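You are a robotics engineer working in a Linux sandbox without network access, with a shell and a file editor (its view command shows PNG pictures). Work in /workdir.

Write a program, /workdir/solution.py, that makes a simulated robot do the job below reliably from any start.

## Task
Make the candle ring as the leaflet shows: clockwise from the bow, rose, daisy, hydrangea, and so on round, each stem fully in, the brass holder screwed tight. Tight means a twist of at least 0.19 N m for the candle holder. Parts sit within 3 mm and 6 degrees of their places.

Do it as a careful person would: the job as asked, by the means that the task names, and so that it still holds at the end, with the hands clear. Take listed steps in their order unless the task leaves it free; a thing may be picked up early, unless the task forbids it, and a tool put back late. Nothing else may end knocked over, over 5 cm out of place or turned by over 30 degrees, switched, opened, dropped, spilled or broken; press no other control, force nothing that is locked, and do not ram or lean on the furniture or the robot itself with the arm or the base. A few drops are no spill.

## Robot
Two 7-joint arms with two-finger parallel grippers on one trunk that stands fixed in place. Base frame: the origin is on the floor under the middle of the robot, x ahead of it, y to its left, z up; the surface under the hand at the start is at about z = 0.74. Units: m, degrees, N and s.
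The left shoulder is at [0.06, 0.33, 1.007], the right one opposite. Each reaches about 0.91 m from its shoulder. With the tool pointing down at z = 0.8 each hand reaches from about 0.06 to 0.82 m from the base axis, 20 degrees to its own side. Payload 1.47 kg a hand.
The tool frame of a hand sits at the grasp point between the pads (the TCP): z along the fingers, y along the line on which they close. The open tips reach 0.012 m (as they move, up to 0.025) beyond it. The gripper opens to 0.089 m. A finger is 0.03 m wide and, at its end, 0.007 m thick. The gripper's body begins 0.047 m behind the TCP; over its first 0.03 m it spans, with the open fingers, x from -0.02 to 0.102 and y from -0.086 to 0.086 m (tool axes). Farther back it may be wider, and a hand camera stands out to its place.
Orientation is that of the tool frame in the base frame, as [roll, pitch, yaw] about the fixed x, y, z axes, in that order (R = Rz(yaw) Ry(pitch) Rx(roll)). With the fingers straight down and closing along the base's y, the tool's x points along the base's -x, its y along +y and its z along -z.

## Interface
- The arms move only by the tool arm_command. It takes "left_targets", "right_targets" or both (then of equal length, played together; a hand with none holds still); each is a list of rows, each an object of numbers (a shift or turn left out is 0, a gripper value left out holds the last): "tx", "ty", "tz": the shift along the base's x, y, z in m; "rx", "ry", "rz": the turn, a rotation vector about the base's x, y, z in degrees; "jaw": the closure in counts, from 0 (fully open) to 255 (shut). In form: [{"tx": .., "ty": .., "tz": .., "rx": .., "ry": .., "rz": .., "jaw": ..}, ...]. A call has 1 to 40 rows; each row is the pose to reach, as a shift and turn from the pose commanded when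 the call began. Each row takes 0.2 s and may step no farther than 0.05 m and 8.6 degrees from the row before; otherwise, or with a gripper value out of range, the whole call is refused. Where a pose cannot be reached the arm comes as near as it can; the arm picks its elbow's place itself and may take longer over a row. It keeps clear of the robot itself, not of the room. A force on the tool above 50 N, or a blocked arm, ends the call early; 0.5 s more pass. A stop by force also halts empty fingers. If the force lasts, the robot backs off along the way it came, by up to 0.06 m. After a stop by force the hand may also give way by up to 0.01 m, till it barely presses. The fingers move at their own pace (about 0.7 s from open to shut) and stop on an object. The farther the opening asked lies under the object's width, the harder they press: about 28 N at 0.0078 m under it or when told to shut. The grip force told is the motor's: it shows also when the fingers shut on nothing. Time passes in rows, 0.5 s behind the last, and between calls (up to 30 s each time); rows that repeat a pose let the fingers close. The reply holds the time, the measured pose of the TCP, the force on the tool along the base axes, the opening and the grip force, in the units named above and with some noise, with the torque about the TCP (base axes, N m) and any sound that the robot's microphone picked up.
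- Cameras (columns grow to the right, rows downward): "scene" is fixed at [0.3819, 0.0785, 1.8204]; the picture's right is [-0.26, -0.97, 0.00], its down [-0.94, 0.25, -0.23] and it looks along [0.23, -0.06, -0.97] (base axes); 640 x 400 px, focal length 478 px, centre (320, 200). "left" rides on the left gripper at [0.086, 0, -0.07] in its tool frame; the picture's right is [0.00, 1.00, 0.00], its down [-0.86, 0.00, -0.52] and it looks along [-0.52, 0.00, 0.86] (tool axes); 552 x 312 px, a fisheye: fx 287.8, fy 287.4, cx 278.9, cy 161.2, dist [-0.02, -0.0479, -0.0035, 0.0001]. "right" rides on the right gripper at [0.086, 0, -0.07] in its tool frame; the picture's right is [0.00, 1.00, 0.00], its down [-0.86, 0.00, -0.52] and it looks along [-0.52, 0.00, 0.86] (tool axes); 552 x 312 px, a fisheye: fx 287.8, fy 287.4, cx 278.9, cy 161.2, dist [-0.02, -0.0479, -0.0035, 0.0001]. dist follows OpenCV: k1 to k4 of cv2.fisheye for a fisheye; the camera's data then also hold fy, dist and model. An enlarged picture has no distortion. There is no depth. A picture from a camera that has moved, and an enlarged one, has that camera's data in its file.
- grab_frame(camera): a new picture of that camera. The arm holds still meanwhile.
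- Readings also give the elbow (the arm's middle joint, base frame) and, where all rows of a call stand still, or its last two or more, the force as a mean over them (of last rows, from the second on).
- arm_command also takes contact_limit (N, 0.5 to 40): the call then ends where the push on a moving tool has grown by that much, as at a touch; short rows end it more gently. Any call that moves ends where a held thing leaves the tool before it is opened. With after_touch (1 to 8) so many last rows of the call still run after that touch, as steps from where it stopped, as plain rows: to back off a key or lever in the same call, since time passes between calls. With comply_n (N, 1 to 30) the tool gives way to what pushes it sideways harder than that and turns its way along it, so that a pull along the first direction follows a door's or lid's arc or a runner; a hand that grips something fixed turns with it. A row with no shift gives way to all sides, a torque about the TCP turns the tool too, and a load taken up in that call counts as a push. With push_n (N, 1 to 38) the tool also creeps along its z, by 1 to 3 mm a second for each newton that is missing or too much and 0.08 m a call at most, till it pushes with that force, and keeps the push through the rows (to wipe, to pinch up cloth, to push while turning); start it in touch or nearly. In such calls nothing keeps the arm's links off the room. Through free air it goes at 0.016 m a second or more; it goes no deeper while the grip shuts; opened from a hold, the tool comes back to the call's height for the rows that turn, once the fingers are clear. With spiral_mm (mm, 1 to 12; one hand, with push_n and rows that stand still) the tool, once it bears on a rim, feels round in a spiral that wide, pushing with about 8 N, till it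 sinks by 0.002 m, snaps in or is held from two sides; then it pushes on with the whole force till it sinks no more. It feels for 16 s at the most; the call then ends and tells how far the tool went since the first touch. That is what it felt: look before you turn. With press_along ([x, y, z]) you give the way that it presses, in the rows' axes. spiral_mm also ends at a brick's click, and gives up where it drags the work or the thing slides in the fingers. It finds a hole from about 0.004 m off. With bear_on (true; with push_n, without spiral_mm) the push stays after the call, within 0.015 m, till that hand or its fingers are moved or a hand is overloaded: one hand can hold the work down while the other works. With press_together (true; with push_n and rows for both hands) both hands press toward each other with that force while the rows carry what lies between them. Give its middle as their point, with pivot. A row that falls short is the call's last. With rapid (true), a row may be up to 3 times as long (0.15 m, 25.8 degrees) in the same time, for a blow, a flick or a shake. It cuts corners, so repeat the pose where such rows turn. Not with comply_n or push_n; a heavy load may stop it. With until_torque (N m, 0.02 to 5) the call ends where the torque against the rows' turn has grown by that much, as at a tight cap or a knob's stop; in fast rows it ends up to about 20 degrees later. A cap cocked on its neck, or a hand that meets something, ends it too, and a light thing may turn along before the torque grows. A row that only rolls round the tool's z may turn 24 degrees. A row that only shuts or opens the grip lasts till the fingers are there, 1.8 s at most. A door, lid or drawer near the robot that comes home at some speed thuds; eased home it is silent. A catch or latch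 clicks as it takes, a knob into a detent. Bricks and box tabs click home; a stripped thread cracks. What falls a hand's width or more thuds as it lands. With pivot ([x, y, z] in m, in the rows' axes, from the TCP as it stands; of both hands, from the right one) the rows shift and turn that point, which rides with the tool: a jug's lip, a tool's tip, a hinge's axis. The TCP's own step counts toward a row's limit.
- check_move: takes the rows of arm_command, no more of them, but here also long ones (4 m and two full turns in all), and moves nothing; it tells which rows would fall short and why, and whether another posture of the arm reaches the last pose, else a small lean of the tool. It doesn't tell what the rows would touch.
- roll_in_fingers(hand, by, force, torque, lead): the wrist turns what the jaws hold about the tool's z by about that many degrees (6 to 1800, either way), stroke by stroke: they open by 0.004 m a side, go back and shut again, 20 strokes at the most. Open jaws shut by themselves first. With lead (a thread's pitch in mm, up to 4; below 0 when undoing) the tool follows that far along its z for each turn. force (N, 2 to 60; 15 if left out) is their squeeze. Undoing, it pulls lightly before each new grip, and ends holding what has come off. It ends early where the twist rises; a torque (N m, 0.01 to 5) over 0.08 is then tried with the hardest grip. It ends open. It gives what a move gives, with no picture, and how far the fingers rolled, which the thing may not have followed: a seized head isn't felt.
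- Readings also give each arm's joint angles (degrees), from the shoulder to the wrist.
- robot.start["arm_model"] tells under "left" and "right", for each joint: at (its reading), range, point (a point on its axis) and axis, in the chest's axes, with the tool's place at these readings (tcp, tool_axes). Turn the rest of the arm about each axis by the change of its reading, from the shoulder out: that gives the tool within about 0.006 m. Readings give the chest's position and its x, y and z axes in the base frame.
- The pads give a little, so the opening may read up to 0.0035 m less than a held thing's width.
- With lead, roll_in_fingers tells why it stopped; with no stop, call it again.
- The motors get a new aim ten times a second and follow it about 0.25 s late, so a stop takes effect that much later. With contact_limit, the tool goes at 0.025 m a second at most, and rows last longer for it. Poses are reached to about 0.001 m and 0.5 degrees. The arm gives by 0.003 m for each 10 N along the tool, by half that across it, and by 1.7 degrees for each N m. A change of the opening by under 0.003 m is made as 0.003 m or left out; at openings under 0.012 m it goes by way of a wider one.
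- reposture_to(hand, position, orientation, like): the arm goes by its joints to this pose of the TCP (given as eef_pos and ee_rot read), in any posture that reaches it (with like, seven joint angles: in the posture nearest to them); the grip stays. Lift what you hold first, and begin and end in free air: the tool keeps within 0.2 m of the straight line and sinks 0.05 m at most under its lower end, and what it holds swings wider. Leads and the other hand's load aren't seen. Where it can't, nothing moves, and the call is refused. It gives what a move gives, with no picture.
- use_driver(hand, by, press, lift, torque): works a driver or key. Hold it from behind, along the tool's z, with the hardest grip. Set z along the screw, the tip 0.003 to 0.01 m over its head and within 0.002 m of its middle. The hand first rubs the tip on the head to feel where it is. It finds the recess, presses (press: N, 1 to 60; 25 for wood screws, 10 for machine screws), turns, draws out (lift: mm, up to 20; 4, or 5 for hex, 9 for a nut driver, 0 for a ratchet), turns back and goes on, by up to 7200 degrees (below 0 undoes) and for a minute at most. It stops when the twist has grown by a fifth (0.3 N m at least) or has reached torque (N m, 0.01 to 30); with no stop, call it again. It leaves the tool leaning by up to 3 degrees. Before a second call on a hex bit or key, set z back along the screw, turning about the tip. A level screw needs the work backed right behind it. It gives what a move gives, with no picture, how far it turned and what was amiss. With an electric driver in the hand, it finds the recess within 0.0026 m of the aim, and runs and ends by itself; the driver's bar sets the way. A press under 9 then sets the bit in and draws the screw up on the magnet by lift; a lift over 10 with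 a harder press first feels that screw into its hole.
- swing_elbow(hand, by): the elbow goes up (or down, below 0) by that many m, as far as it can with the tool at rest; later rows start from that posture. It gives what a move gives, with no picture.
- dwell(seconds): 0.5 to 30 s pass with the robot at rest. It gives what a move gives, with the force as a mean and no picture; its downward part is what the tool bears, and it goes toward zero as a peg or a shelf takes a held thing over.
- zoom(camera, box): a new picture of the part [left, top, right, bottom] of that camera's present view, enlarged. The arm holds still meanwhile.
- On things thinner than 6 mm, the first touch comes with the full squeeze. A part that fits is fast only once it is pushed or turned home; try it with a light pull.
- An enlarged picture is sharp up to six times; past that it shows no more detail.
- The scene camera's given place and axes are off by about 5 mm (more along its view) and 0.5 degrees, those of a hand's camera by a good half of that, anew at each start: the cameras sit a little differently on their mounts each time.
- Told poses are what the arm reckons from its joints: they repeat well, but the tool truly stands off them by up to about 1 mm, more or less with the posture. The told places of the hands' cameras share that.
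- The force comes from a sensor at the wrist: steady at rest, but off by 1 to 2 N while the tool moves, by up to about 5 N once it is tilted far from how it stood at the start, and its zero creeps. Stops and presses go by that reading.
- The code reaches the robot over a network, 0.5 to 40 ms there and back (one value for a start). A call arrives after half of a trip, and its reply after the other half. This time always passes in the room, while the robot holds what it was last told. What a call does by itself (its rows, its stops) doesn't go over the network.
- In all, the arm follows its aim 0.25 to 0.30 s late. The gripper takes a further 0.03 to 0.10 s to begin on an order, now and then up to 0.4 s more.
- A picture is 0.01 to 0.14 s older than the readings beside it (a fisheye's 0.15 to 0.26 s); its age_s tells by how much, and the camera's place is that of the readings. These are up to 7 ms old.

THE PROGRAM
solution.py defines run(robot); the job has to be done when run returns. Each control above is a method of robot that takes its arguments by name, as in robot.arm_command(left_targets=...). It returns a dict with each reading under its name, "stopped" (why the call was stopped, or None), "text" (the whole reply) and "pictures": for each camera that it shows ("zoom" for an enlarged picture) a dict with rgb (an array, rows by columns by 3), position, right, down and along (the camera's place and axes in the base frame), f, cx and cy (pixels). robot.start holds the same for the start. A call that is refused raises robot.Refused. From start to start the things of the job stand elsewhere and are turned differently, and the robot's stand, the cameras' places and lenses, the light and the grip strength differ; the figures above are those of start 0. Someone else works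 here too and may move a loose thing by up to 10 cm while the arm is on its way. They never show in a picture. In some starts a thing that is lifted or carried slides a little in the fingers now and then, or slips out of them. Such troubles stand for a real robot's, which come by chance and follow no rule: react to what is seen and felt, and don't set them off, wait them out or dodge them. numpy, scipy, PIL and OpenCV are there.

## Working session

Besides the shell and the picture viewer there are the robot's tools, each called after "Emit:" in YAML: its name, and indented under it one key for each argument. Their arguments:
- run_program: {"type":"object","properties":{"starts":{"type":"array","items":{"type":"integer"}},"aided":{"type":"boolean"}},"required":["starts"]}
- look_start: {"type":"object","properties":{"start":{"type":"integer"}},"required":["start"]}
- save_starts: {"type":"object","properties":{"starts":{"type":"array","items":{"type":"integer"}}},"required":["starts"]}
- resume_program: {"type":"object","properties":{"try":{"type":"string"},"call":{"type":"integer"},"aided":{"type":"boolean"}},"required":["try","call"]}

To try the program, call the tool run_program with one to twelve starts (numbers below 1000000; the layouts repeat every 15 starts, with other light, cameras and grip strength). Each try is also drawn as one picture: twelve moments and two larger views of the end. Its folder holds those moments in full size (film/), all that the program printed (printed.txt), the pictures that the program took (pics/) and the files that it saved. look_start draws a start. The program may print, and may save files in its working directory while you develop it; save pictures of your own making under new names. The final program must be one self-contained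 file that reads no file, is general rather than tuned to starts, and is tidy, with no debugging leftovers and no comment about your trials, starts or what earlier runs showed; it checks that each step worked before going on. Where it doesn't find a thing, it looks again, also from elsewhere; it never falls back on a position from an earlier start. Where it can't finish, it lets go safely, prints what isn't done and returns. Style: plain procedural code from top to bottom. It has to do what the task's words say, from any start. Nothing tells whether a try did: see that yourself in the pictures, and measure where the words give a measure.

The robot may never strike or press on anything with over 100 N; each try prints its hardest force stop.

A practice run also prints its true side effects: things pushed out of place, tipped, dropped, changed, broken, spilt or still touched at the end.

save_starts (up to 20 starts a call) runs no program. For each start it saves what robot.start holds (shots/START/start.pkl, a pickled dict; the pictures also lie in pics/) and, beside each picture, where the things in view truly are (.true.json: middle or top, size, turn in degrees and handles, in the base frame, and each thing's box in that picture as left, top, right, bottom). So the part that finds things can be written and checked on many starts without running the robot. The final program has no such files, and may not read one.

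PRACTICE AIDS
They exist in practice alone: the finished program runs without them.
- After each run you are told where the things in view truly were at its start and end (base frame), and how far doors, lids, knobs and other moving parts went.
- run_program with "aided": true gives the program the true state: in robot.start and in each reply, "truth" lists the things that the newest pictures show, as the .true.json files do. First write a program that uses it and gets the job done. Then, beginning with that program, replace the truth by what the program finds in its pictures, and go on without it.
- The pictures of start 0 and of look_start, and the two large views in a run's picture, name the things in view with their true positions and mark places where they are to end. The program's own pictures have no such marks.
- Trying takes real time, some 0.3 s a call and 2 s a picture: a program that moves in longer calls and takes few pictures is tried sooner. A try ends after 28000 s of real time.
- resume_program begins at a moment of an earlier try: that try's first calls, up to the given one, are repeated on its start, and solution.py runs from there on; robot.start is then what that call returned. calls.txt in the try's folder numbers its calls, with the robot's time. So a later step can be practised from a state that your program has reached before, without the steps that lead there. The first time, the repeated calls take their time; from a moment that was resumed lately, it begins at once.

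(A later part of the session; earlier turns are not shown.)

```bash
cd /workdir; cat src/a_head.py src/b_move.py
```

```text
"""Builds the candle ring as the leaflet shows.

The holder is screwed on first; then come the bow, the roses, the daisies, the
hydrangeas, the candle and the chimney. Everything is found with the hand cameras.
A part that has fallen over is stood up again: a pick in a hole of a rack, the others
on the table.

A tool pose is (x, y, z, yaw, tilt): yaw is the bearing of the camera side of the hand,
and tilt leans the fingers toward that side, about the level line on which they close.
"""
from functools import lru_cache, partial

import cv2
import numpy as np
from scipy.optimize import least_squares, linear_sum_assignment, minimize
from scipy.spatial.transform import Rotation

HANDS = ("left", "right")
SIDE = {"left": 1, "right": -1}
TABLE = 0.74
RACK_TOP = 0.758

# The ring and its leaflet. A place is the number of a hole, clockwise, or None for the middle.
HOLES = 13
HOLE_CIRCLE = 0.088
RING_TOP = 0.772
RING_RADIUS = 0.113
LEAFLET_HALF_WIDTH = 0.21
LEAFLET_TOP = 1.02
LEAFLET_LEAN = np.radians(30)
PLACES = dict(holder=(None,), bow=(0,), rose=(1, 4, 7, 10), daisy=(2, 5, 8, 11),
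              hydrangea=(3, 6, 9, 12), candle=(None,), chimney=(None,))
THREAD_TRAVEL = 0.004
TIGHT = 0.26

# The parts: width, height, the fingertips' height over the foot in the grip, the heights at which
# the foot sits in its place and may first touch on the way there, how high it may seem to sit,
# and how well a picture has to match for the part to count as upright.
PICK = dict(width=0.032, height=0.047, grip=0.0235, seat=0.753, rim=RING_TOP, play=0.006, match=0.8)
PARTS = dict(
    holder=dict(width=0.055, height=0.028, grip=0.008, seat=0.756, rim=0.768, play=0.002, match=0.6),
    rose=PICK, hydrangea=PICK, bow=PICK, daisy=PICK,
    chimney=dict(width=0.0475, height=0.088, grip=0.06, seat=0.768, rim=0.844, play=0.006, match=0.45),
    candle=dict(width=0.032, height=0.076, grip=0.032, seat=0.768, rim=0.78, play=0.006, match=0.35))
# What marks a part's middle from above: material, its height over the foot, a radius that holds it.
MARKS = dict(bow=("gold", 0.038, 0.021), rose=("red", 0.038, 0.021), daisy=("gold", 0.045, 0.011),
             hydrangea=("blue", 0.036, 0.021), holder=("gold", 0.026, 0.033), candle=("gold", 0.064, 0.009))
# The round pieces that make up a part, the biggest last: (height, radius) pairs, material, weight.
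STALK = [(((0.0004, 0.0029), (0.018, 0.0029)), "moss", 3),
         (((0.018, 0.0075), (0.024, 0.011), (0.0275, 0.0085)), "moss", 1)]
HEAD = ((0.026, 0.011), (0.033, 0.0145), (0.041, 0.0145), (0.047, 0.008))
SHAPES = dict(
    bow=STALK + [(HEAD, "gold", 0.5)], rose=STALK + [(HEAD, "red", 0.5)],
    daisy=STALK + [(HEAD, "daisy", 0.5)], hydrangea=STALK + [(HEAD, "blue", 0.5)],
    holder=[(((0, 0.015), (0.01, 0.015)), "gold", 1), (((0.01, 0.0275), (0.028, 0.0275)), "gold", 1)],
    candle=[(((0.06, 0.002), (0.065, 0.004), (0.075, 0.001)), "gold", 3),
            (((0, 0.0155), (0.058, 0.0155)), "bright", 1)],
    chimney=[(((0, 0.0237), (0.088, 0.0237)), "glass", 1)])

# The arm and the hand.
ARM_LENGTH = 0.6488
WRIST_OFFSET = 0.076
WRIST_TO_TCP = 0.2467
JAW_SPAN = 0.089
PAD_MIDDLE = 0.012
CAMERA_IN_TOOL = np.array([0.086, 0.0, -0.07])
CAMERA_DOWN = 31.2
PARK_JOINTS = [0, -16, 0, 128, 0, 68, 0]
YAWS = np.arange(-150.0, 151.0, 6.0)
TILTS = (0, 8, 15, 22, 29, 36, 43, 50)
WAYS = [(hand, tilt) for hand in HANDS for tilt in TILTS]
FALLEN_TILTS = (-30, -15, 0, 15, 30, 40, 50, 55, 60)
OPEN_TO_TAKE = 0.014
OPEN_TO_LEAVE = 0.008
IMPOSSIBLE = 1e4
NOTHING = np.zeros((0, 4))

state = {}


# ---------------------------------------------------------------- moving the arms

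def tool_axes(pose):
    (cos, upright), (sin, lean) = np.cos(np.radians(pose[3:])), np.sin(np.radians(pose[3:]))
    return np.array([[cos * upright, sin, cos * lean], [sin * upright, -cos, sin * lean],
                     [lean, 0, -upright]])


def reading(hand, name):
    return np.array(state["reply"][f"{hand}_{name}"], float)


def measured_pose(hand):
    _, pitch, yaw = reading(hand, "ee_rot")
    return np.array([*reading(hand, "eef_pos"), yaw, -pitch])


def raised(pose, height):
    return pose + [0, 0, height, 0, 0]


def interpolate(start, poses, step, turn=8.0):
    """The poses of the rows that lead from start through the given poses."""
    path = []
    for goal in poses:
        change = goal - start
        count = np.ceil(max(1, np.linalg.norm(change[:3]) / step, np.hypot(*change[3:]) / turn))
        path += [start + change * i / count for i in range(1, int(count) + 1)]
        start = goal
    return path


def make_row(start, pose, gap=None):
    turn = Rotation.from_matrix(tool_axes(pose) @ tool_axes(start).T).as_rotvec(degrees=True)
    row = dict(zip(("tx", "ty", "tz", "rx", "ry", "rz"), map(float, [*(pose - start)[:3], *turn])))
    return row if gap is None else dict(row, jaw=int(round(255 * (1 - gap / JAW_SPAN))))


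def play(paths, gap=None, **options):
    """Plays a list of poses for each hand given. Returns why it was stopped, or None."""
    count = max(len(path) for path in paths.values())
    for first in range(0, count, 20):
        targets = {}
        for hand, path in paths.items():
            poses = [path[min(index, len(path) - 1)] for index in range(first, min(first + 20, count))]
            targets[hand + "_targets"] = [make_row(state["aim"][hand], pose, gap) for pose in poses]
            state["aim"][hand] = poses[-1]
        state["reply"] = state["robot"].arm_command(**targets, **options)
        stop = state["reply"]["stopped"]
        for hand in paths:
            here = measured_pose(hand)
            if not stop and np.linalg.norm((here - state["aim"][hand])[:3]) > 0.008:
                stop = "the hand is off its way"
            if stop or "push_n" in options:
                state["aim"][hand] = here
        if stop:
            return stop
    return None


def move(hand, *poses, step=0.04, rest=0, **options):
    path = interpolate(state["aim"][hand], poses, step)
    return play({hand: path + path[-1:] * rest}, **options)


def set_gap(hand, gap):
    move(hand, state["aim"][hand], gap=gap)
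    return float(reading(hand, "finger_gap"))


def settle_at(hand, pose):
    """Takes out the error that is left at the end of a move to this pose."""
    for _ in range(2):
        error = measured_pose(hand) - pose
        if np.linalg.norm(error[:2]) < 0.0006 and abs(error[2]) < 0.001 and max(abs(error[3:])) < 0.7:
            break
        state["aim"][hand] = pose + error
        move(hand, pose)


def park(hand, hang=0.03):
    """Takes the hand to its side, in a posture from which it reaches the whole table."""
    pose = np.array([0.38, 0.47 * SIDE[hand], 1.02, 0.0, 0.0])
    if np.allclose(state["aim"][hand], pose):
        return
    travel(hand, pose, hang, step=0.03 if state["load"] else 0.048)
    try:
        state["reply"] = state["robot"].reposture_to(
            hand=hand, position=pose[:3].tolist(), orientation=[180, 0, 0], like=PARK_JOINTS)
    except state["robot"].Refused:
        return
    state["aim"][hand] = measured_pose(hand) if state["reply"]["stopped"] else pose


def use(hand):
    """Gets the other hand out of this one's way."""
    state["hand"] = hand
    park("left" if hand == "right" else "right")


# ---------------------------------------------------------------- reach and clearance

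def shoulder(hand):
    return np.array([0.06, 0.33 * SIDE[hand], 1.007])


def bearing(hand, point):
    offset = point[:2] - shoulder(hand)[:2]
    return np.degrees(np.arctan2(offset[1], offset[0]))


def spare_reach(hand, pose):
    """How much farther the arm could stretch at this pose; below 0 it is out of reach."""
    along = tool_axes(pose)[:, 2]
    wrist = pose[:3] - WRIST_TO_TCP * along - shoulder(hand)
    if abs(pose[3] - bearing(hand, wrist + shoulder(hand))) > 140 or pose[1] * SIDE[hand] < -0.25:
        return -1.0
    height = wrist @ along
    stretch = np.hypot(np.sqrt(wrist @ wrist - height ** 2) - WRIST_OFFSET, height)
    return min(ARM_LENGTH - stretch, wrist[0] - 0.17)


def fingertip(gap):
    """How far the fingertips reach beyond the TCP at this opening."""
    return np.sqrt(0.057 ** 2 - (gap / 2 - 0.009) ** 2) - 0.0317


def box(low, high, spacing):
    """Points that fill a box."""
    axes = [np.linspace(a, b, int(np.ceil((b - a) / spacing)) + 1) for a, b in zip(low, high)]
    return np.stack(np.meshgrid(*axes), -1).reshape(-1, 3)


def finger_pieces(closed, opened):
    """Points on each piece of the fingers in tool axes, anywhere between two openings."""
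    inner, outer, tip = closed / 2, opened / 2, fingertip(closed)
    finger = [box((-0.015, inner, tip - 0.011), (0.015, outer + 0.007, tip), 0.008),
              box((-0.015, inner, tip - 0.04), (0.015, outer + 0.016, tip - 0.011), 0.008),
              box((-0.019, inner, -0.03), (0.019, outer + 0.032, -0.016), 0.015),
              box((-0.019, inner, -0.05), (0.019, outer + 0.05, -0.031), 0.02)]
    return finger + [piece * [1, -1, 1] for piece in finger]


@lru_cache(maxsize=None)
def hand_points(closed, opened):
    """Points on the hand and wrist in tool axes, with the fingers anywhere between two openings."""
    return np.vstack([*finger_pieces(closed, opened),
                      box((-0.035, -0.055, -0.09), (0.07, 0.055, -0.047), 0.025),
                      box((0.07, -0.03, -0.095), (0.115, 0.03, -0.055), 0.02),
                      box((-0.06, -0.04, -0.12), (-0.035, 0.04, -0.078), 0.025),
                      box((-0.05, -0.04, -0.2), (-0.05, 0.04, -0.12), 0.025),
                      box((-0.12, -0.05, -0.29), (-0.12, 0.05, -0.21), 0.025)])


def ring_point(place):
    """Where a place of the ring lies."""
    ring = state["ring"]
    if place is None:
        return ring["centre"].copy()
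    angle = ring["angle"] - place * 2 * np.pi / HOLES
    return ring["centre"] + HOLE_CIRCLE * np.array([np.cos(angle), np.sin(angle)])


def open_places(kind):
    return [place for place in PLACES[kind] if (kind, place) not in state["fitted"]]


def loose(kind):
    return [thing for thing in state["things"] if thing["kind"] == kind]


def forget(thing):
    state["things"] = [other for other in state["things"] if other is not thing]


def obstacles(but=None):
    """What stands on the table, as upright cylinders: x, y, radius and the height of the top."""
    rows = [(*point, 0.007, RACK_TOP + 0.001) for point in state["racks"]]
    rows += [(*thing["at"], PARTS[thing["kind"]]["width"] / 2, TABLE + PARTS[thing["kind"]]["height"])
             for thing in state["things"] if thing is not but]
    rows += [(*stray["at"], PARTS[stray["kind"]]["height"] / 2, TABLE + PICK["height"]) for stray in state["strays"]]
    if state["ring"]:
        angles = np.linspace(0, 2 * np.pi, 40, endpoint=False)
        rows += [(*(ring_point(None) + 0.087 * np.array([np.cos(a), np.sin(a)])), 0.027, RING_TOP - 0.002)
                 for a in angles]
    rows += [(*ring_point(place), PARTS[kind]["width"] / 2, PARTS[kind]["seat"] + PARTS[kind]["height"])
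             for kind, place in state["fitted"]]
    return np.reshape(rows, (-1, 4))


def clearance(pose, points, cylinders):
    """The least room round points of the hand, at this pose and anywhere straight above it."""
    behind_fingers = points[:, 2] < -0.03
    points = points @ tool_axes(pose).T + pose[:3]
    room = min(leaflet_distance(points).min() - 0.008, points[behind_fingers, 2].min() - TABLE - 0.005, 0.02)
    for top in np.unique(cylinders[:, 3]):
        low = points[points[:, 2] < top + 0.01]
        if len(low):
            x, y, radius, _ = cylinders[cylinders[:, 3] == top].T
            near = np.hypot(x - pose[0], y - pose[1]) < np.hypot(*(low[:, :2] - pose[:2]).T).max() + 0.05
            beside = np.hypot(low[:, :1] - x[near], low[:, 1:2] - y[near]) - radius[near]
            room = min(room, np.maximum(beside, 2 * (low[:, 2:] - top)).min(initial=room))
    return room


def safe_height(hang):
    """The TCP's height at which a load that reaches this far down passes over everything."""
    return max(obstacles()[:, 3].max(initial=0), TABLE + 0.09) + hang + 0.015


def route(hand, start, goal, hang):
    """The poses that lead to a goal above the tops of all things; hang is how far the load reaches down."""
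    height = safe_height(hang)
    first, last = (raised(pose, max(0, height - pose[2])) for pose in (start, goal))
    points = np.vstack([hand_points(0.03, 0.07), [0, 0, hang]])

    def drawn_in(pose, radius):
        offset = pose[:2] - shoulder(hand)[:2]
        return pose - np.r_[offset * max(0, 1 - radius / np.linalg.norm(offset)), 0, 0, 0]

    for radius in (1.0, 0.72, 0.66, 0.6, 0.55):
        way = [first, drawn_in(first, radius), drawn_in(last, radius), last]
        if all(spare_reach(hand, pose) > 0 and clearance(pose, points, NOTHING) > 0
               for pose in interpolate(first, way[1:], 0.03)[1:-1]):
            break
    return [pose for pose, before in zip(way + [goal], [start] + way) if not np.allclose(pose, before)] or [goal]


def travel(hand, goal, hang=0.03, **options):
    return move(hand, *route(hand, state["aim"][hand], goal, hang), **options)


def can_travel(hand, goal, hang):
    """Whether the arm gets to this pose from the posture that it has now."""
    start = state["aim"][hand]
    rows = [make_row(start, pose) for pose in interpolate(start, route(hand, start, goal, hang), 0.1, 15)]
    try:
        return "fall short" not in state["robot"].check_move(**{hand + "_targets": rows})["text"]
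    except state["robot"].Refused:
        return False


# ---------------------------------------------------------------- choosing the grips

def hold_pose(hold, point, yaw, tilt):
    """The tool pose that brings hold, a point in tool axes, to a point of the room."""
    return np.array([*(point - tool_axes((0, 0, 0, yaw, tilt)) @ hold), yaw, tilt])


def pad_extent(angle):
    """How far the pads reach from their middle in a direction at this angle to the fingers."""
    return PAD_MIDDLE * abs(np.cos(np.radians(angle))) + 0.015 * abs(np.sin(np.radians(angle)))


def pinch_pose(kind, point, yaw, tilt):
    """The tool pose with the middle of the pads at this point, when they are shut on a part."""
    return hold_pose([0, 0, fingertip(PARTS[kind]["width"]) - PAD_MIDDLE], point, yaw, tilt)


def grip_pose(kind, at, foot, yaw, tilt):
    """The tool pose that holds an upright part standing at this point and height."""
    return pinch_pose(kind, [*at, foot + PARTS[kind]["grip"] + pad_extent(tilt)], yaw, tilt)


def pose_cost(hand, kind, pose, slack, cylinders):
    """What a pose with the jaws round a part costs: little with room to spare, infinite if it can't be."""
    width = PARTS[kind]["width"]
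    lifted = raised(pose, TABLE + 0.135 + PARTS[kind]["grip"] - pose[2])
    reach = min(spare_reach(hand, pose), spare_reach(hand, lifted) + 0.003)
    room = clearance(pose, hand_points(width, width + slack), cylinders) if reach > 0.006 else 0
    if room <= 0.002:
        return np.inf
    failures = sum(other == hand and all(abs(pose - failed) < [0.02, 0.02, 0.05, 25, 20])
                   for other, failed in state["failed"])
    return (4000 * max(0, 0.009 - room) + 700 * max(0, 0.025 - reach) + 60 * failures
            + 0.05 * abs(pose[3] - bearing(hand, pose)) + 30 * max(0, -SIDE[hand] * pose[1]))


def yaw_costs(hand, kind, at, foot, tilt, slack, cylinders):
    """What each of YAWS costs for holding an upright part at this tilt."""
    return np.array([pose_cost(hand, kind, grip_pose(kind, at, foot, yaw, tilt), slack, cylinders) for yaw in YAWS])


def best_grip(job, at, foot, slack, but=None):
    """The grip pose with the most room at the job's tilt, or None."""
    costs = yaw_costs(job["hand"], job["kind"], at, foot, job["tilt"], slack, obstacles(but))
    return grip_pose(job["kind"], at, foot, YAWS[costs.argmin()], job["tilt"]) if costs.min() < np.inf else None


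def job_costs(kind, things):
    """What it costs to bring each of these standing parts to each open place in each of WAYS."""
    def costs(at, foot, slack, around):
        return [yaw_costs(hand, kind, at, foot, tilt, slack, around).min() + 0.3 * tilt for hand, tilt in WAYS]

    takes = [costs(thing["at"], TABLE, OPEN_TO_TAKE, obstacles(thing)) for thing in things]
    puts = [costs(ring_point(place), PARTS[kind]["seat"], OPEN_TO_LEAVE, obstacles()) for place in open_places(kind)]
    return np.minimum(np.reshape(takes, (-1, 1, len(WAYS))) + puts, IMPOSSIBLE)


def choose_job(kind):
    """The part, place, hand and tilt to go on with, such that the other parts fit in too; or None."""
    things = loose(kind)
    costs = job_costs(kind, things)
    i, j = min(zip(*linear_sum_assignment(costs.min(-1))), key=lambda pair: costs[pair].min())
    if costs[i, j].min() == IMPOSSIBLE:
        return None
    hand, tilt = WAYS[costs[i, j].argmin()]
    return dict(kind=kind, thing=things[i], place=open_places(kind)[j], hand=hand, tilt=tilt)
```

```bash
cd /workdir; cat src/c_see.py src/d_look.py
```

```text
# ---------------------------------------------------------------- pictures

def project(picture, points):
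    """Pixel columns and rows of points given in the base frame."""
    offset = np.asarray(points, float) - picture["position"]
    x, y, z = (offset @ picture[axis] for axis in ("right", "down", "along"))
    if picture.get("model") == "fisheye":
        radius = np.hypot(x, y) + 1e-12
        angle = np.arctan2(radius, z)
        scale = angle * np.polyval([*picture["dist"][::-1], 1], angle ** 2) / radius
    else:
        scale = 1 / np.maximum(z, 1e-3)
    return np.stack([picture["cx"] + picture["f"] * scale * x,
                     picture["cy"] + picture.get("fy", picture["f"]) * scale * y], -1)


def corrected(picture, error):
    """The picture with its camera shifted and turned by an error given in tool axes."""
    tool = picture["tool"]
    turn = Rotation.from_rotvec(tool @ error[3:]).as_matrix()
    axes = {axis: turn @ picture[axis] for axis in ("right", "down", "along")}
    return dict(picture, position=picture["position"] + tool @ error[:3], **axes)


def log_tones(picture):
    """Redness, blueness and lightness of each pixel, as logarithms."""
    logs = np.log(picture["rgb"].astype(np.float32) + 4)
    return np.dstack([logs[..., 0] - logs[..., 1], logs[..., 2] - logs[..., 1], logs.mean(-1)])


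def table_tone(pictures):
    """The tone that the bare table has in these pictures of one camera."""
    tones = np.concatenate([log_tones(p)[::4, ::4].reshape(-1, 3) for p in pictures])
    beige = (abs(tones[:, 0] - 0.05) < 0.15) & (abs(tones[:, 1] + 0.17) < 0.15) & (tones[:, 2] > 4)
    return np.median(tones[beige], axis=0)


def ramp(values, zero, one):
    return np.clip((values - zero) / (one - zero), 0, 1)


def materials(picture):
    """How much each pixel looks like each material, judged against the table's tone."""
    red, blue, light = np.moveaxis(log_tones(picture) - picture["table"], -1, 0)
    layers = dict(
        red=ramp(red, 0.45, 0.9) * ramp(blue, -0.2, 0.0),
        blue=ramp(blue, 0.28, 0.45) * ramp(red, 0.1, 0.0),
        gold=ramp(blue, -0.12, -0.3) * ramp(red, 0.0, 0.06),
        pink=ramp(red, 0.025, 0.09) * ramp(abs(blue - 0.05), 0.1, 0.06) * ramp(red, 0.45, 0.3),
        glass=ramp(red, 0.03, 0.08) * ramp(red, 0.45, 0.3) * ramp(abs(blue - 0.13), 0.18, 0.14),
        petal=ramp(blue, 0.005, 0.04) * ramp(blue, 0.17, 0.13) * ramp(abs(red + 0.02), 0.08, 0.05),
        wax=ramp(abs(blue + 0.015), 0.06, 0.035) * ramp(abs(red), 0.05, 0.025),
        moss=ramp(red, -0.1, -0.18) * ramp(blue, -0.05, -0.15),
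        slate=ramp(abs(blue - 0.19), 0.12, 0.07) * ramp(light, -0.45, -0.6),
        paper=ramp(blue, 0.03, 0.07) * ramp(blue, 0.25, 0.2) * ramp(light, -0.65, -0.5),
        brass=np.maximum(picture["rgb"] @ [1.5, -0.75, -0.5], 0),
        light=light)
    layers["daisy"] = np.maximum(layers["petal"], layers["gold"]) * ramp(light, -0.9, -0.6)
    span, lit = (int(0.35 * picture["f"]),) * 2, layers["wax"] * ramp(light, -0.5, -0.3)
    usual = cv2.blur(light * lit, span) / (cv2.blur(lit, span) + 1e-3)
    layers["bright"] = layers["wax"] * ramp(light - usual, 0, 0.12)
    return layers


def make_grid(low, high, cell):
    """A level grid of points; the first index runs along x and the second along y."""
    axes = [np.arange(a, b + cell / 2, cell) for a, b in zip(low, high)]
    return dict(points=np.dstack(np.meshgrid(*axes, indexing="ij")), cell=cell)


def grid_around(centre, half, cell):
    return make_grid(np.subtract(centre[:2], half), np.add(centre[:2], half), cell)


def plan_view(picture, grid):
    """A function that gives the map of a material on the grid at a height."""
    layers = materials(picture)
    layers["seen"] = clear_pixels(picture)
    pixels = {}

    def layer(name, height):
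        if height not in pixels:
            level = np.full(grid["points"].shape[:2], height)
            pixels[height] = project(picture, np.dstack([grid["points"], level])).astype(np.float32)
        return cv2.remap(layers[name].astype(np.float32), pixels[height], None, cv2.INTER_LINEAR)
    return layer


def clear_pixels(picture):
    """The pixels that lie within the lens's circle and aren't hidden by the fingers."""
    rows, columns = np.indices(picture["rgb"].shape[:2])
    radius = 0.9 * picture["f"] if picture.get("model") == "fisheye" else np.inf
    clear = np.uint8(np.hypot(columns - picture["cx"], rows - picture["cy"]) < radius)
    for piece in picture["fingers"]:
        cv2.fillConvexPoly(clear, cv2.convexHull(np.int32(np.clip(project(picture, piece), -4000, 4000))), 0)
    return clear


def band(values, grid, inner, outer):
    """The mean of a map over a circular band round each of its points."""
    reach = int(np.ceil(outer / grid["cell"])) + 1
    radius = np.hypot(*np.mgrid[-reach:reach + 1, -reach:reach + 1])
    kernel = np.clip(outer / grid["cell"] - radius + 0.5, 0, 1)
    if inner:
        kernel -= np.clip(inner / grid["cell"] - radius + 0.5, 0, 1)
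    return cv2.filter2D(values, -1, kernel / kernel.sum(), borderType=cv2.BORDER_REPLICATE)


def likeness(kind, layer, grid, foot=TABLE):
    """For each point of the grid, how well an upright part of this kind fits there (up to 1)."""
    def mean(name, height, inner, outer):
        return band(layer(name, round(foot + height, 4)), grid, inner, outer)

    if kind == "rose":
        return mean("red", 0.038, 0, 0.013)
    if kind == "hydrangea":
        return mean("blue", 0.038, 0, 0.013)
    if kind == "bow":
        return mean("gold", 0.038, 0, 0.013) - mean("gold", 0.038, 0.021, 0.026)
    if kind == "daisy":
        return np.minimum(mean("gold", 0.044, 0, 0.005), 1.2 * mean("petal", 0.044, 0.009, 0.013))
    if kind == "holder":
        return 2 * mean("gold", 0.024, 0, 0.026) - 1
    if kind == "candle":
        edge = mean("light", 0.058, 0.007, 0.014) - mean("light", 0.058, 0.018, 0.023)
        flame = ramp(mean("gold", 0.066, 0, 0.005), 0, 0.18)
        wax = ramp(mean("wax", 0.058, 0.008, 0.014), 0.5, 0.9)
        return flame * wax * (0.55 + 0.45 * ramp(edge, 0, 0.12))
    walls = [mean("pink", height, 0.019, 0.024) for height in (0.01, 0.044, 0.08)]
    rim = mean("glass", 0.088, 0.021, 0.0237) - mean("glass", 0.088, 0.0245, 0.027)
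    return np.maximum(np.min(walls, axis=0), rim)


def stray_likeness(kind, layer, grid):
    """For each point of the grid, how much a part of this kind may lie there, whichever way round."""
    radius, scores = PARTS[kind]["width"] / 2, []
    for height in (RACK_TOP, 0.78):
        colour = layer(SHAPES[kind][-1][1], height)
        score = band(colour, grid, 0, radius) - band(colour, grid, radius + 0.008, radius + 0.02)
        if PARTS[kind] is PICK:
            score *= ramp(band(layer("moss", height), grid, 0, 0.03), 0, 0.05)
        if kind == "candle":
            score *= ramp(band(layer("light", height), grid, 0, 0.01)
                          - band(layer("light", height), grid, 0.018, 0.028), 0, 0.25)
        scores.append(score)
    return np.max(scores, axis=0)


def rack_hole_likeness(layer, grid):
    """How well an empty hole of a rack fits at each point of the grid."""
    light, slate = layer("light", RACK_TOP), layer("slate", RACK_TOP)
    darker = band(light, grid, 0.005, 0.009) - band(light, grid, 0, 0.003)
    return ramp(darker, 0, 3) * ramp(band(slate, grid, 0.006, 0.012), 0.5, 0.9)


def peaks(score, grid, least, apart):
    """The local maxima of a map as (score, point), best first."""
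    score, found = score.copy(), []
    while score.max() > least:
        index = np.unravel_index(score.argmax(), score.shape)
        point = grid["points"][index]
        distance = np.linalg.norm(grid["points"] - point, axis=-1)
        weight = np.where(distance < apart / 3, np.maximum(score - 0.85 * score[index], 0), 0)
        found.append((score[index], np.tensordot(weight, grid["points"], 2) / weight.sum()))
        score[distance < apart] = 0
    return found


# ---------------------------------------------------------------- the table as a whole

def merge_views(pictures, grid, makers):
    """The maps that the makers draw from each picture, merged; the steepest views count most."""
    sums, weights = dict.fromkeys(makers, 0), 1e-4
    for picture in pictures:
        layer = plan_view(picture, grid)
        off_axis = np.linalg.norm(grid["points"] - picture["position"][:2], axis=-1)
        seen = ramp(band(layer("seen", 0.778), grid, 0, 0.024), 0.8, 1)
        weight = seen * np.cos(np.arctan2(off_axis, picture["position"][2] - 0.778)) ** 8
        for name, maker in makers.items():
            sums[name] = sums[name] + weight * maker(layer, grid)
        weights = weights + weight
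    return {name: (values / weights).astype(np.float32) for name, values in sums.items()}


def find_leaflet(paper, grid):
    """The middle of the leaflet's foot and the level direction in which it leans back."""
    size = int(0.26 / grid["cell"])
    x, y = np.mgrid[-size // 2:size // 2 + 1, -size:size + 1] * grid["cell"]
    x = x - x.mean()
    best = (0.0, None)
    for angle in np.radians(np.arange(-24, 25, 1.5)):
        depth, across = x * np.cos(angle) + y * np.sin(angle), y * np.cos(angle) - x * np.sin(angle)
        face = (abs(depth - 0.008) < 0.008) & (abs(across) < LEAFLET_HALF_WIDTH)
        around = (abs(depth) < 0.016) & (abs(across) < LEAFLET_HALF_WIDTH + 0.03) & ~face
        score = cv2.filter2D(paper, -1, (face / face.sum() - around / face.sum()).astype(np.float32))
        score[grid["points"][..., 0] > 1.0] = 0
        if score.max() > best[0]:
            foot = grid["points"][np.unravel_index(score.argmax(), score.shape)]
            best = (score.max(), dict(foot=foot, back=np.array([np.cos(angle), np.sin(angle)])))
    return best[1] if best[0] > 0.3 else None


def leaflet_distance(points):
    """How far points lie outside the wedge that the leaflet fills."""
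    leaflet = state["leaflet"]
    if leaflet is None:
        return np.ones(points.shape[:-1])
    offset = points[..., :2] - leaflet["foot"]
    depth, across = offset @ leaflet["back"], offset @ (leaflet["back"][::-1] * [-1, 1])
    face = (points[..., 2] - TABLE) * np.sin(LEAFLET_LEAN) - depth * np.cos(LEAFLET_LEAN)
    return np.max([face, abs(across) - LEAFLET_HALF_WIDTH, points[..., 2] - LEAFLET_TOP], axis=0)


def open_ground(grid):
    """The points of a grid that lie within reach and in front of or beside the leaflet."""
    points = grid["points"]
    near = np.min([np.linalg.norm(points - shoulder(hand)[:2], axis=-1) for hand in HANDS], axis=0) < 0.91
    return near & (leaflet_distance(np.dstack([points, np.full(points.shape[:2], TABLE)])) > 0.008)


def list_things(maps, grid, least):
    """The upright parts that the maps show off the ring."""
    points = grid["points"]
    free = open_ground(grid) & (np.linalg.norm(points - ring_point(None), axis=-1) > RING_RADIUS + 0.008)
    things = []
    for kind in PARTS:
        for _, point in peaks(maps[kind] * free, grid, least, 0.03)[:len(open_places(kind))]:
            things.append(dict(kind=kind, at=point))
            free &= np.linalg.norm(points - point, axis=-1) > PARTS[kind]["width"] / 2 + 0.011
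    return things


def list_strays(kind):
    """What the last survey shows that may be a fallen part of this kind, the likeliest first."""
    grid = table_grid()
    score = merge_views(state["overview"], grid, {kind: partial(stray_likeness, kind)})[kind] * open_ground(grid)
    known = [thing["at"] for thing in state["things"]] + [ring_point(place) for _, place in state["fitted"]]
    return [dict(kind=kind, at=point) for _, point in peaks(score, grid, 0.09, 0.05)
            if all(np.linalg.norm(point - other) > 0.02 for other in known)][:6]


# ---------------------------------------------------------------- looking

def snap(hand, point=None, half=None):
    """A picture from this hand: the whole view, or a part enlarged that far round a point."""
    tool = Rotation.from_euler("xyz", reading(hand, "ee_rot"), degrees=True).as_matrix()
    gap = reading(hand, "finger_gap")
    fingers = [piece @ tool.T + reading(hand, "eef_pos") for piece in finger_pieces(gap, gap)]
    if point is None:
        picture = state["robot"].grab_frame(camera=hand)["pictures"][hand]
    else:
        lens = state["robot"].start["pictures"][hand]
        x, y, z = (point - reading(hand, "eef_pos")) @ tool - CAMERA_IN_TOOL
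        rows, columns = lens["rgb"].shape[:2]
        size = lens["f"] * np.arctan2(half, np.linalg.norm([x, y, z])) * np.array([1, rows / columns])
        middle = [lens["cx"] + lens["f"] * np.arctan2(y, np.hypot(x, z)),
                  lens["cy"] + lens["f"] * (np.arctan2(-x, z) - np.radians(CAMERA_DOWN))]
        middle = np.clip(middle, size, np.array([columns, rows]) - size)
        corners = [*map(float, middle - size), *map(float, middle + size)]
        picture = state["robot"].zoom(camera=hand, box=corners)["pictures"]["zoom"]
    picture = {name: np.array(value) if isinstance(value, list) else value for name, value in picture.items()}
    picture.update(hand=hand, tool=tool, fingers=fingers, table=state["table"].get(hand))
    return corrected(picture, state["error"][hand])


def camera_pose(at, height, yaw):
    """The tool pose from which the camera looks straight down on a point."""
    pose = np.array([*at, height, yaw, CAMERA_DOWN])
    pose[:3] -= tool_axes(pose) @ CAMERA_IN_TOOL
    return pose


def look_down(hand, at, yaw, half, hang=0.03, aside=(0, 0)):
    """An enlarged picture of a point from straight above, or from as near to that as can be.

    aside shifts the camera; hang is how far the hand's load reaches down.
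    """
    height = max(1.0, safe_height(hang) + 0.104)
    points = hand_points(0.03, 0.07)
    inward = (shoulder(hand)[:2] - at) / np.linalg.norm(shoulder(hand)[:2] - at)
    poses = (camera_pose(at + aside + inward * back, height, turn) for back in np.arange(0, 0.4, 0.01)
             for turn in sorted(YAWS, key=lambda turn: abs(turn - yaw)))
    travel(hand, next((pose for pose in poses if spare_reach(hand, pose) > 0.012
                       and clearance(pose, points, NOTHING) > 0.01), state["aim"][hand]), hang, rest=2)
    return snap(hand, np.array([*at, RING_TOP]), half)


def overview():
    """Pictures of the whole table, from both hands."""
    pictures = []
    for hand in HANDS:
        park(hand)
    for x, y in ((0.44, 0.16), (0.72, 0.16), (0.76, 0.4), (0.46, 0.4)):
        play({hand: interpolate(state["aim"][hand], [camera_pose((x, y * SIDE[hand]), 1.16, 0)] * 3, 0.045)
              for hand in HANDS}, gap=0)
        pictures += [snap(hand) for hand in HANDS]
    return pictures


def table_grid():
    return make_grid((0.26, -0.64), (1.06, 0.64), 0.002)


def survey():
    """Finds the leaflet, the ring, the racks and the upright parts. Returns whether it saw the ring."""
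    pictures = overview()
    for hand in HANDS:
        state["table"].setdefault(hand, table_tone([p for p in pictures if p["hand"] == hand]))
    state["overview"] = [dict(p, table=state["table"][p["hand"]]) for p in pictures]
    grid = table_grid()
    maps = merge_views(state["overview"], grid, dict(
        {kind: partial(likeness, kind) for kind in PARTS}, holes=rack_hole_likeness,
        moss=lambda layer, _: layer("moss", RING_TOP), slate=lambda layer, _: layer("slate", RACK_TOP),
        paper=lambda layer, _: layer("paper", TABLE + 0.005)))
    state["leaflet"] = find_leaflet(maps["paper"], grid) or state["leaflet"]
    moss = band(maps["moss"], grid, 0.06, RING_RADIUS) - band(maps["moss"], grid, 0, 0.05)
    rings = peaks(moss * band(maps["slate"], grid, 0.03, 0.05), grid, 0.05, 0.2)
    if not rings:
        return False
    state["ring"] = dict(centre=rings[0][1], angle=state["ring"]["angle"] if state["ring"] else np.pi)
    off_ring = np.linalg.norm(grid["points"] - ring_point(None), axis=-1) > RING_RADIUS
    state["racks"] = grid["points"][::5, ::5][((maps["slate"] > 0.5) & off_ring)[::5, ::5]]
    state["rack holes"] = [point for _, point in peaks(maps["holes"] * off_ring, grid, 0.08, 0.03)]
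    state["things"] = list_things(maps, grid, 0.35)
    missing = {kind: len(open_places(kind)) - len(loose(kind)) for kind in PARTS}
    state["strays"] = [stray for kind, count in missing.items() if count for stray in list_strays(kind)[:count]]
    return True


# ---------------------------------------------------------------- the ring

def eyelet_likeness(layer, grid):
    """How well a hole's brass eyelet fits at each point of the grid."""
    reach = int(round(0.008 / grid["cell"]))
    radius = np.hypot(*np.mgrid[-reach:reach + 1, -reach:reach + 1]) * grid["cell"]
    pattern = np.clip((0.0014 - abs(radius - 0.0057)) / grid["cell"] + 0.5, 0, 1).astype(np.float32)
    brass = cv2.copyMakeBorder(layer("brass", RING_TOP), *[reach] * 4, cv2.BORDER_REPLICATE)
    return cv2.matchTemplate(brass, pattern, cv2.TM_CCOEFF_NORMED)


def read_ring(picture):
    """Fits the ring to a picture. Returns where each hole, or the pick in it, is seen."""
    ring, fitted = state["ring"], {place: kind for kind, place in state["fitted"] if place is not None}
    grid = grid_around(ring["centre"], 0.126, 0.0006)
    layer = plan_view(picture, grid)
    maps = {kind: likeness(kind, layer, grid, PICK["seat"]) for kind in set(fitted.values())}
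    maps[None] = eyelet_likeness(layer, grid)
    wide = {kind: cv2.dilate(np.maximum(values, 0) ** 2, np.ones((5, 5))) for kind, values in maps.items()}
    middle, span = len(grid["points"]) // 2, 25
    best = (-1, None)
    for turn in np.arange(-180, 180) if fitted else np.arange(-14, 15):
        angles = ring["angle"] + np.radians(turn) - np.arange(HOLES) * 2 * np.pi / HOLES
        cells = middle + np.round(HOLE_CIRCLE / grid["cell"] * np.c_[np.cos(angles), np.sin(angles)]).astype(int)
        score = sum(wide[fitted.get(place)][i - span:i + span + 1, j - span:j + span + 1]
                    for place, (i, j) in enumerate(cells)) - 0.002 * abs(turn)
        if score.max() > best[0]:
            best = (score.max(), cells + np.unravel_index(score.argmax(), score.shape) - span)
    seen = {}
    for place, (i, j) in enumerate(best[1]):
        window = np.s_[i - 12:i + 13, j - 12:j + 13]
        found = peaks(maps[fitted.get(place)][window], dict(points=grid["points"][window]), 0.55, 0.03)
        if found and np.linalg.norm(found[0][1] - grid["points"][i, j]) < 0.0045:
            seen[place] = found[0][1]
    if len(seen) < 6:
        return {}
    spokes = np.exp(-2j * np.pi * np.array(list(seen)) / HOLES)
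    points = np.array(list(seen.values())) @ [1, 1j]
    centre, first = np.linalg.lstsq(np.c_[np.ones(len(spokes)), spokes], points, rcond=None)[0]
    state["ring"] = dict(centre=np.array([centre.real, centre.imag]), angle=np.angle(first))
    return seen


def calibrate(hand):
    """Finds how the camera sits on its mount, from views of the ring's eyelets at several yaws."""
    use(hand)
    views = []
    for turn in (-80, -30, 30, 80):
        centre = ring_point(None)
        inward = (shoulder(hand)[:2] - centre) / np.linalg.norm(shoulder(hand)[:2] - centre)
        poses = (camera_pose(centre + inward * back, 1.02, bearing(hand, centre) + turn)
                 for back in np.arange(0, 0.3, 0.01))
        travel(hand, next((pose for pose in poses if spare_reach(hand, pose) > 0.02), state["aim"][hand]), rest=2)
        picture = snap(hand, np.array([*centre, RING_TOP]), 0.14)
        seen = read_ring(picture)
        if seen:
            views.append((picture, np.array(list(seen)),
                          project(picture, [[*point, RING_TOP] for point in seen.values()])))

    def misfit(values):
        parts = [values[3:] / [0.003, 0.003, 0.003, 0.005, 0.005, 0.005]]
        for picture, places, pixels in views:
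            angles = values[2] - places * 2 * np.pi / HOLES
            points = [*values[:2], RING_TOP] + HOLE_CIRCLE * np.c_[np.cos(angles), np.sin(angles), 0 * angles]
            parts.append((project(corrected(picture, values[3:]), points) - pixels).ravel() / 2)
        return np.concatenate(parts)

    if len(views) < 3:
        return False
    guess = [*ring_point(None), state["ring"]["angle"], 0, 0, 0, 0, 0, 0]
    values = least_squares(misfit, guess, x_scale=0.001).x
    state["ring"] = dict(centre=values[:2], angle=values[2])
    state["error"][hand] = state["error"][hand] + values[3:]
    return True
```

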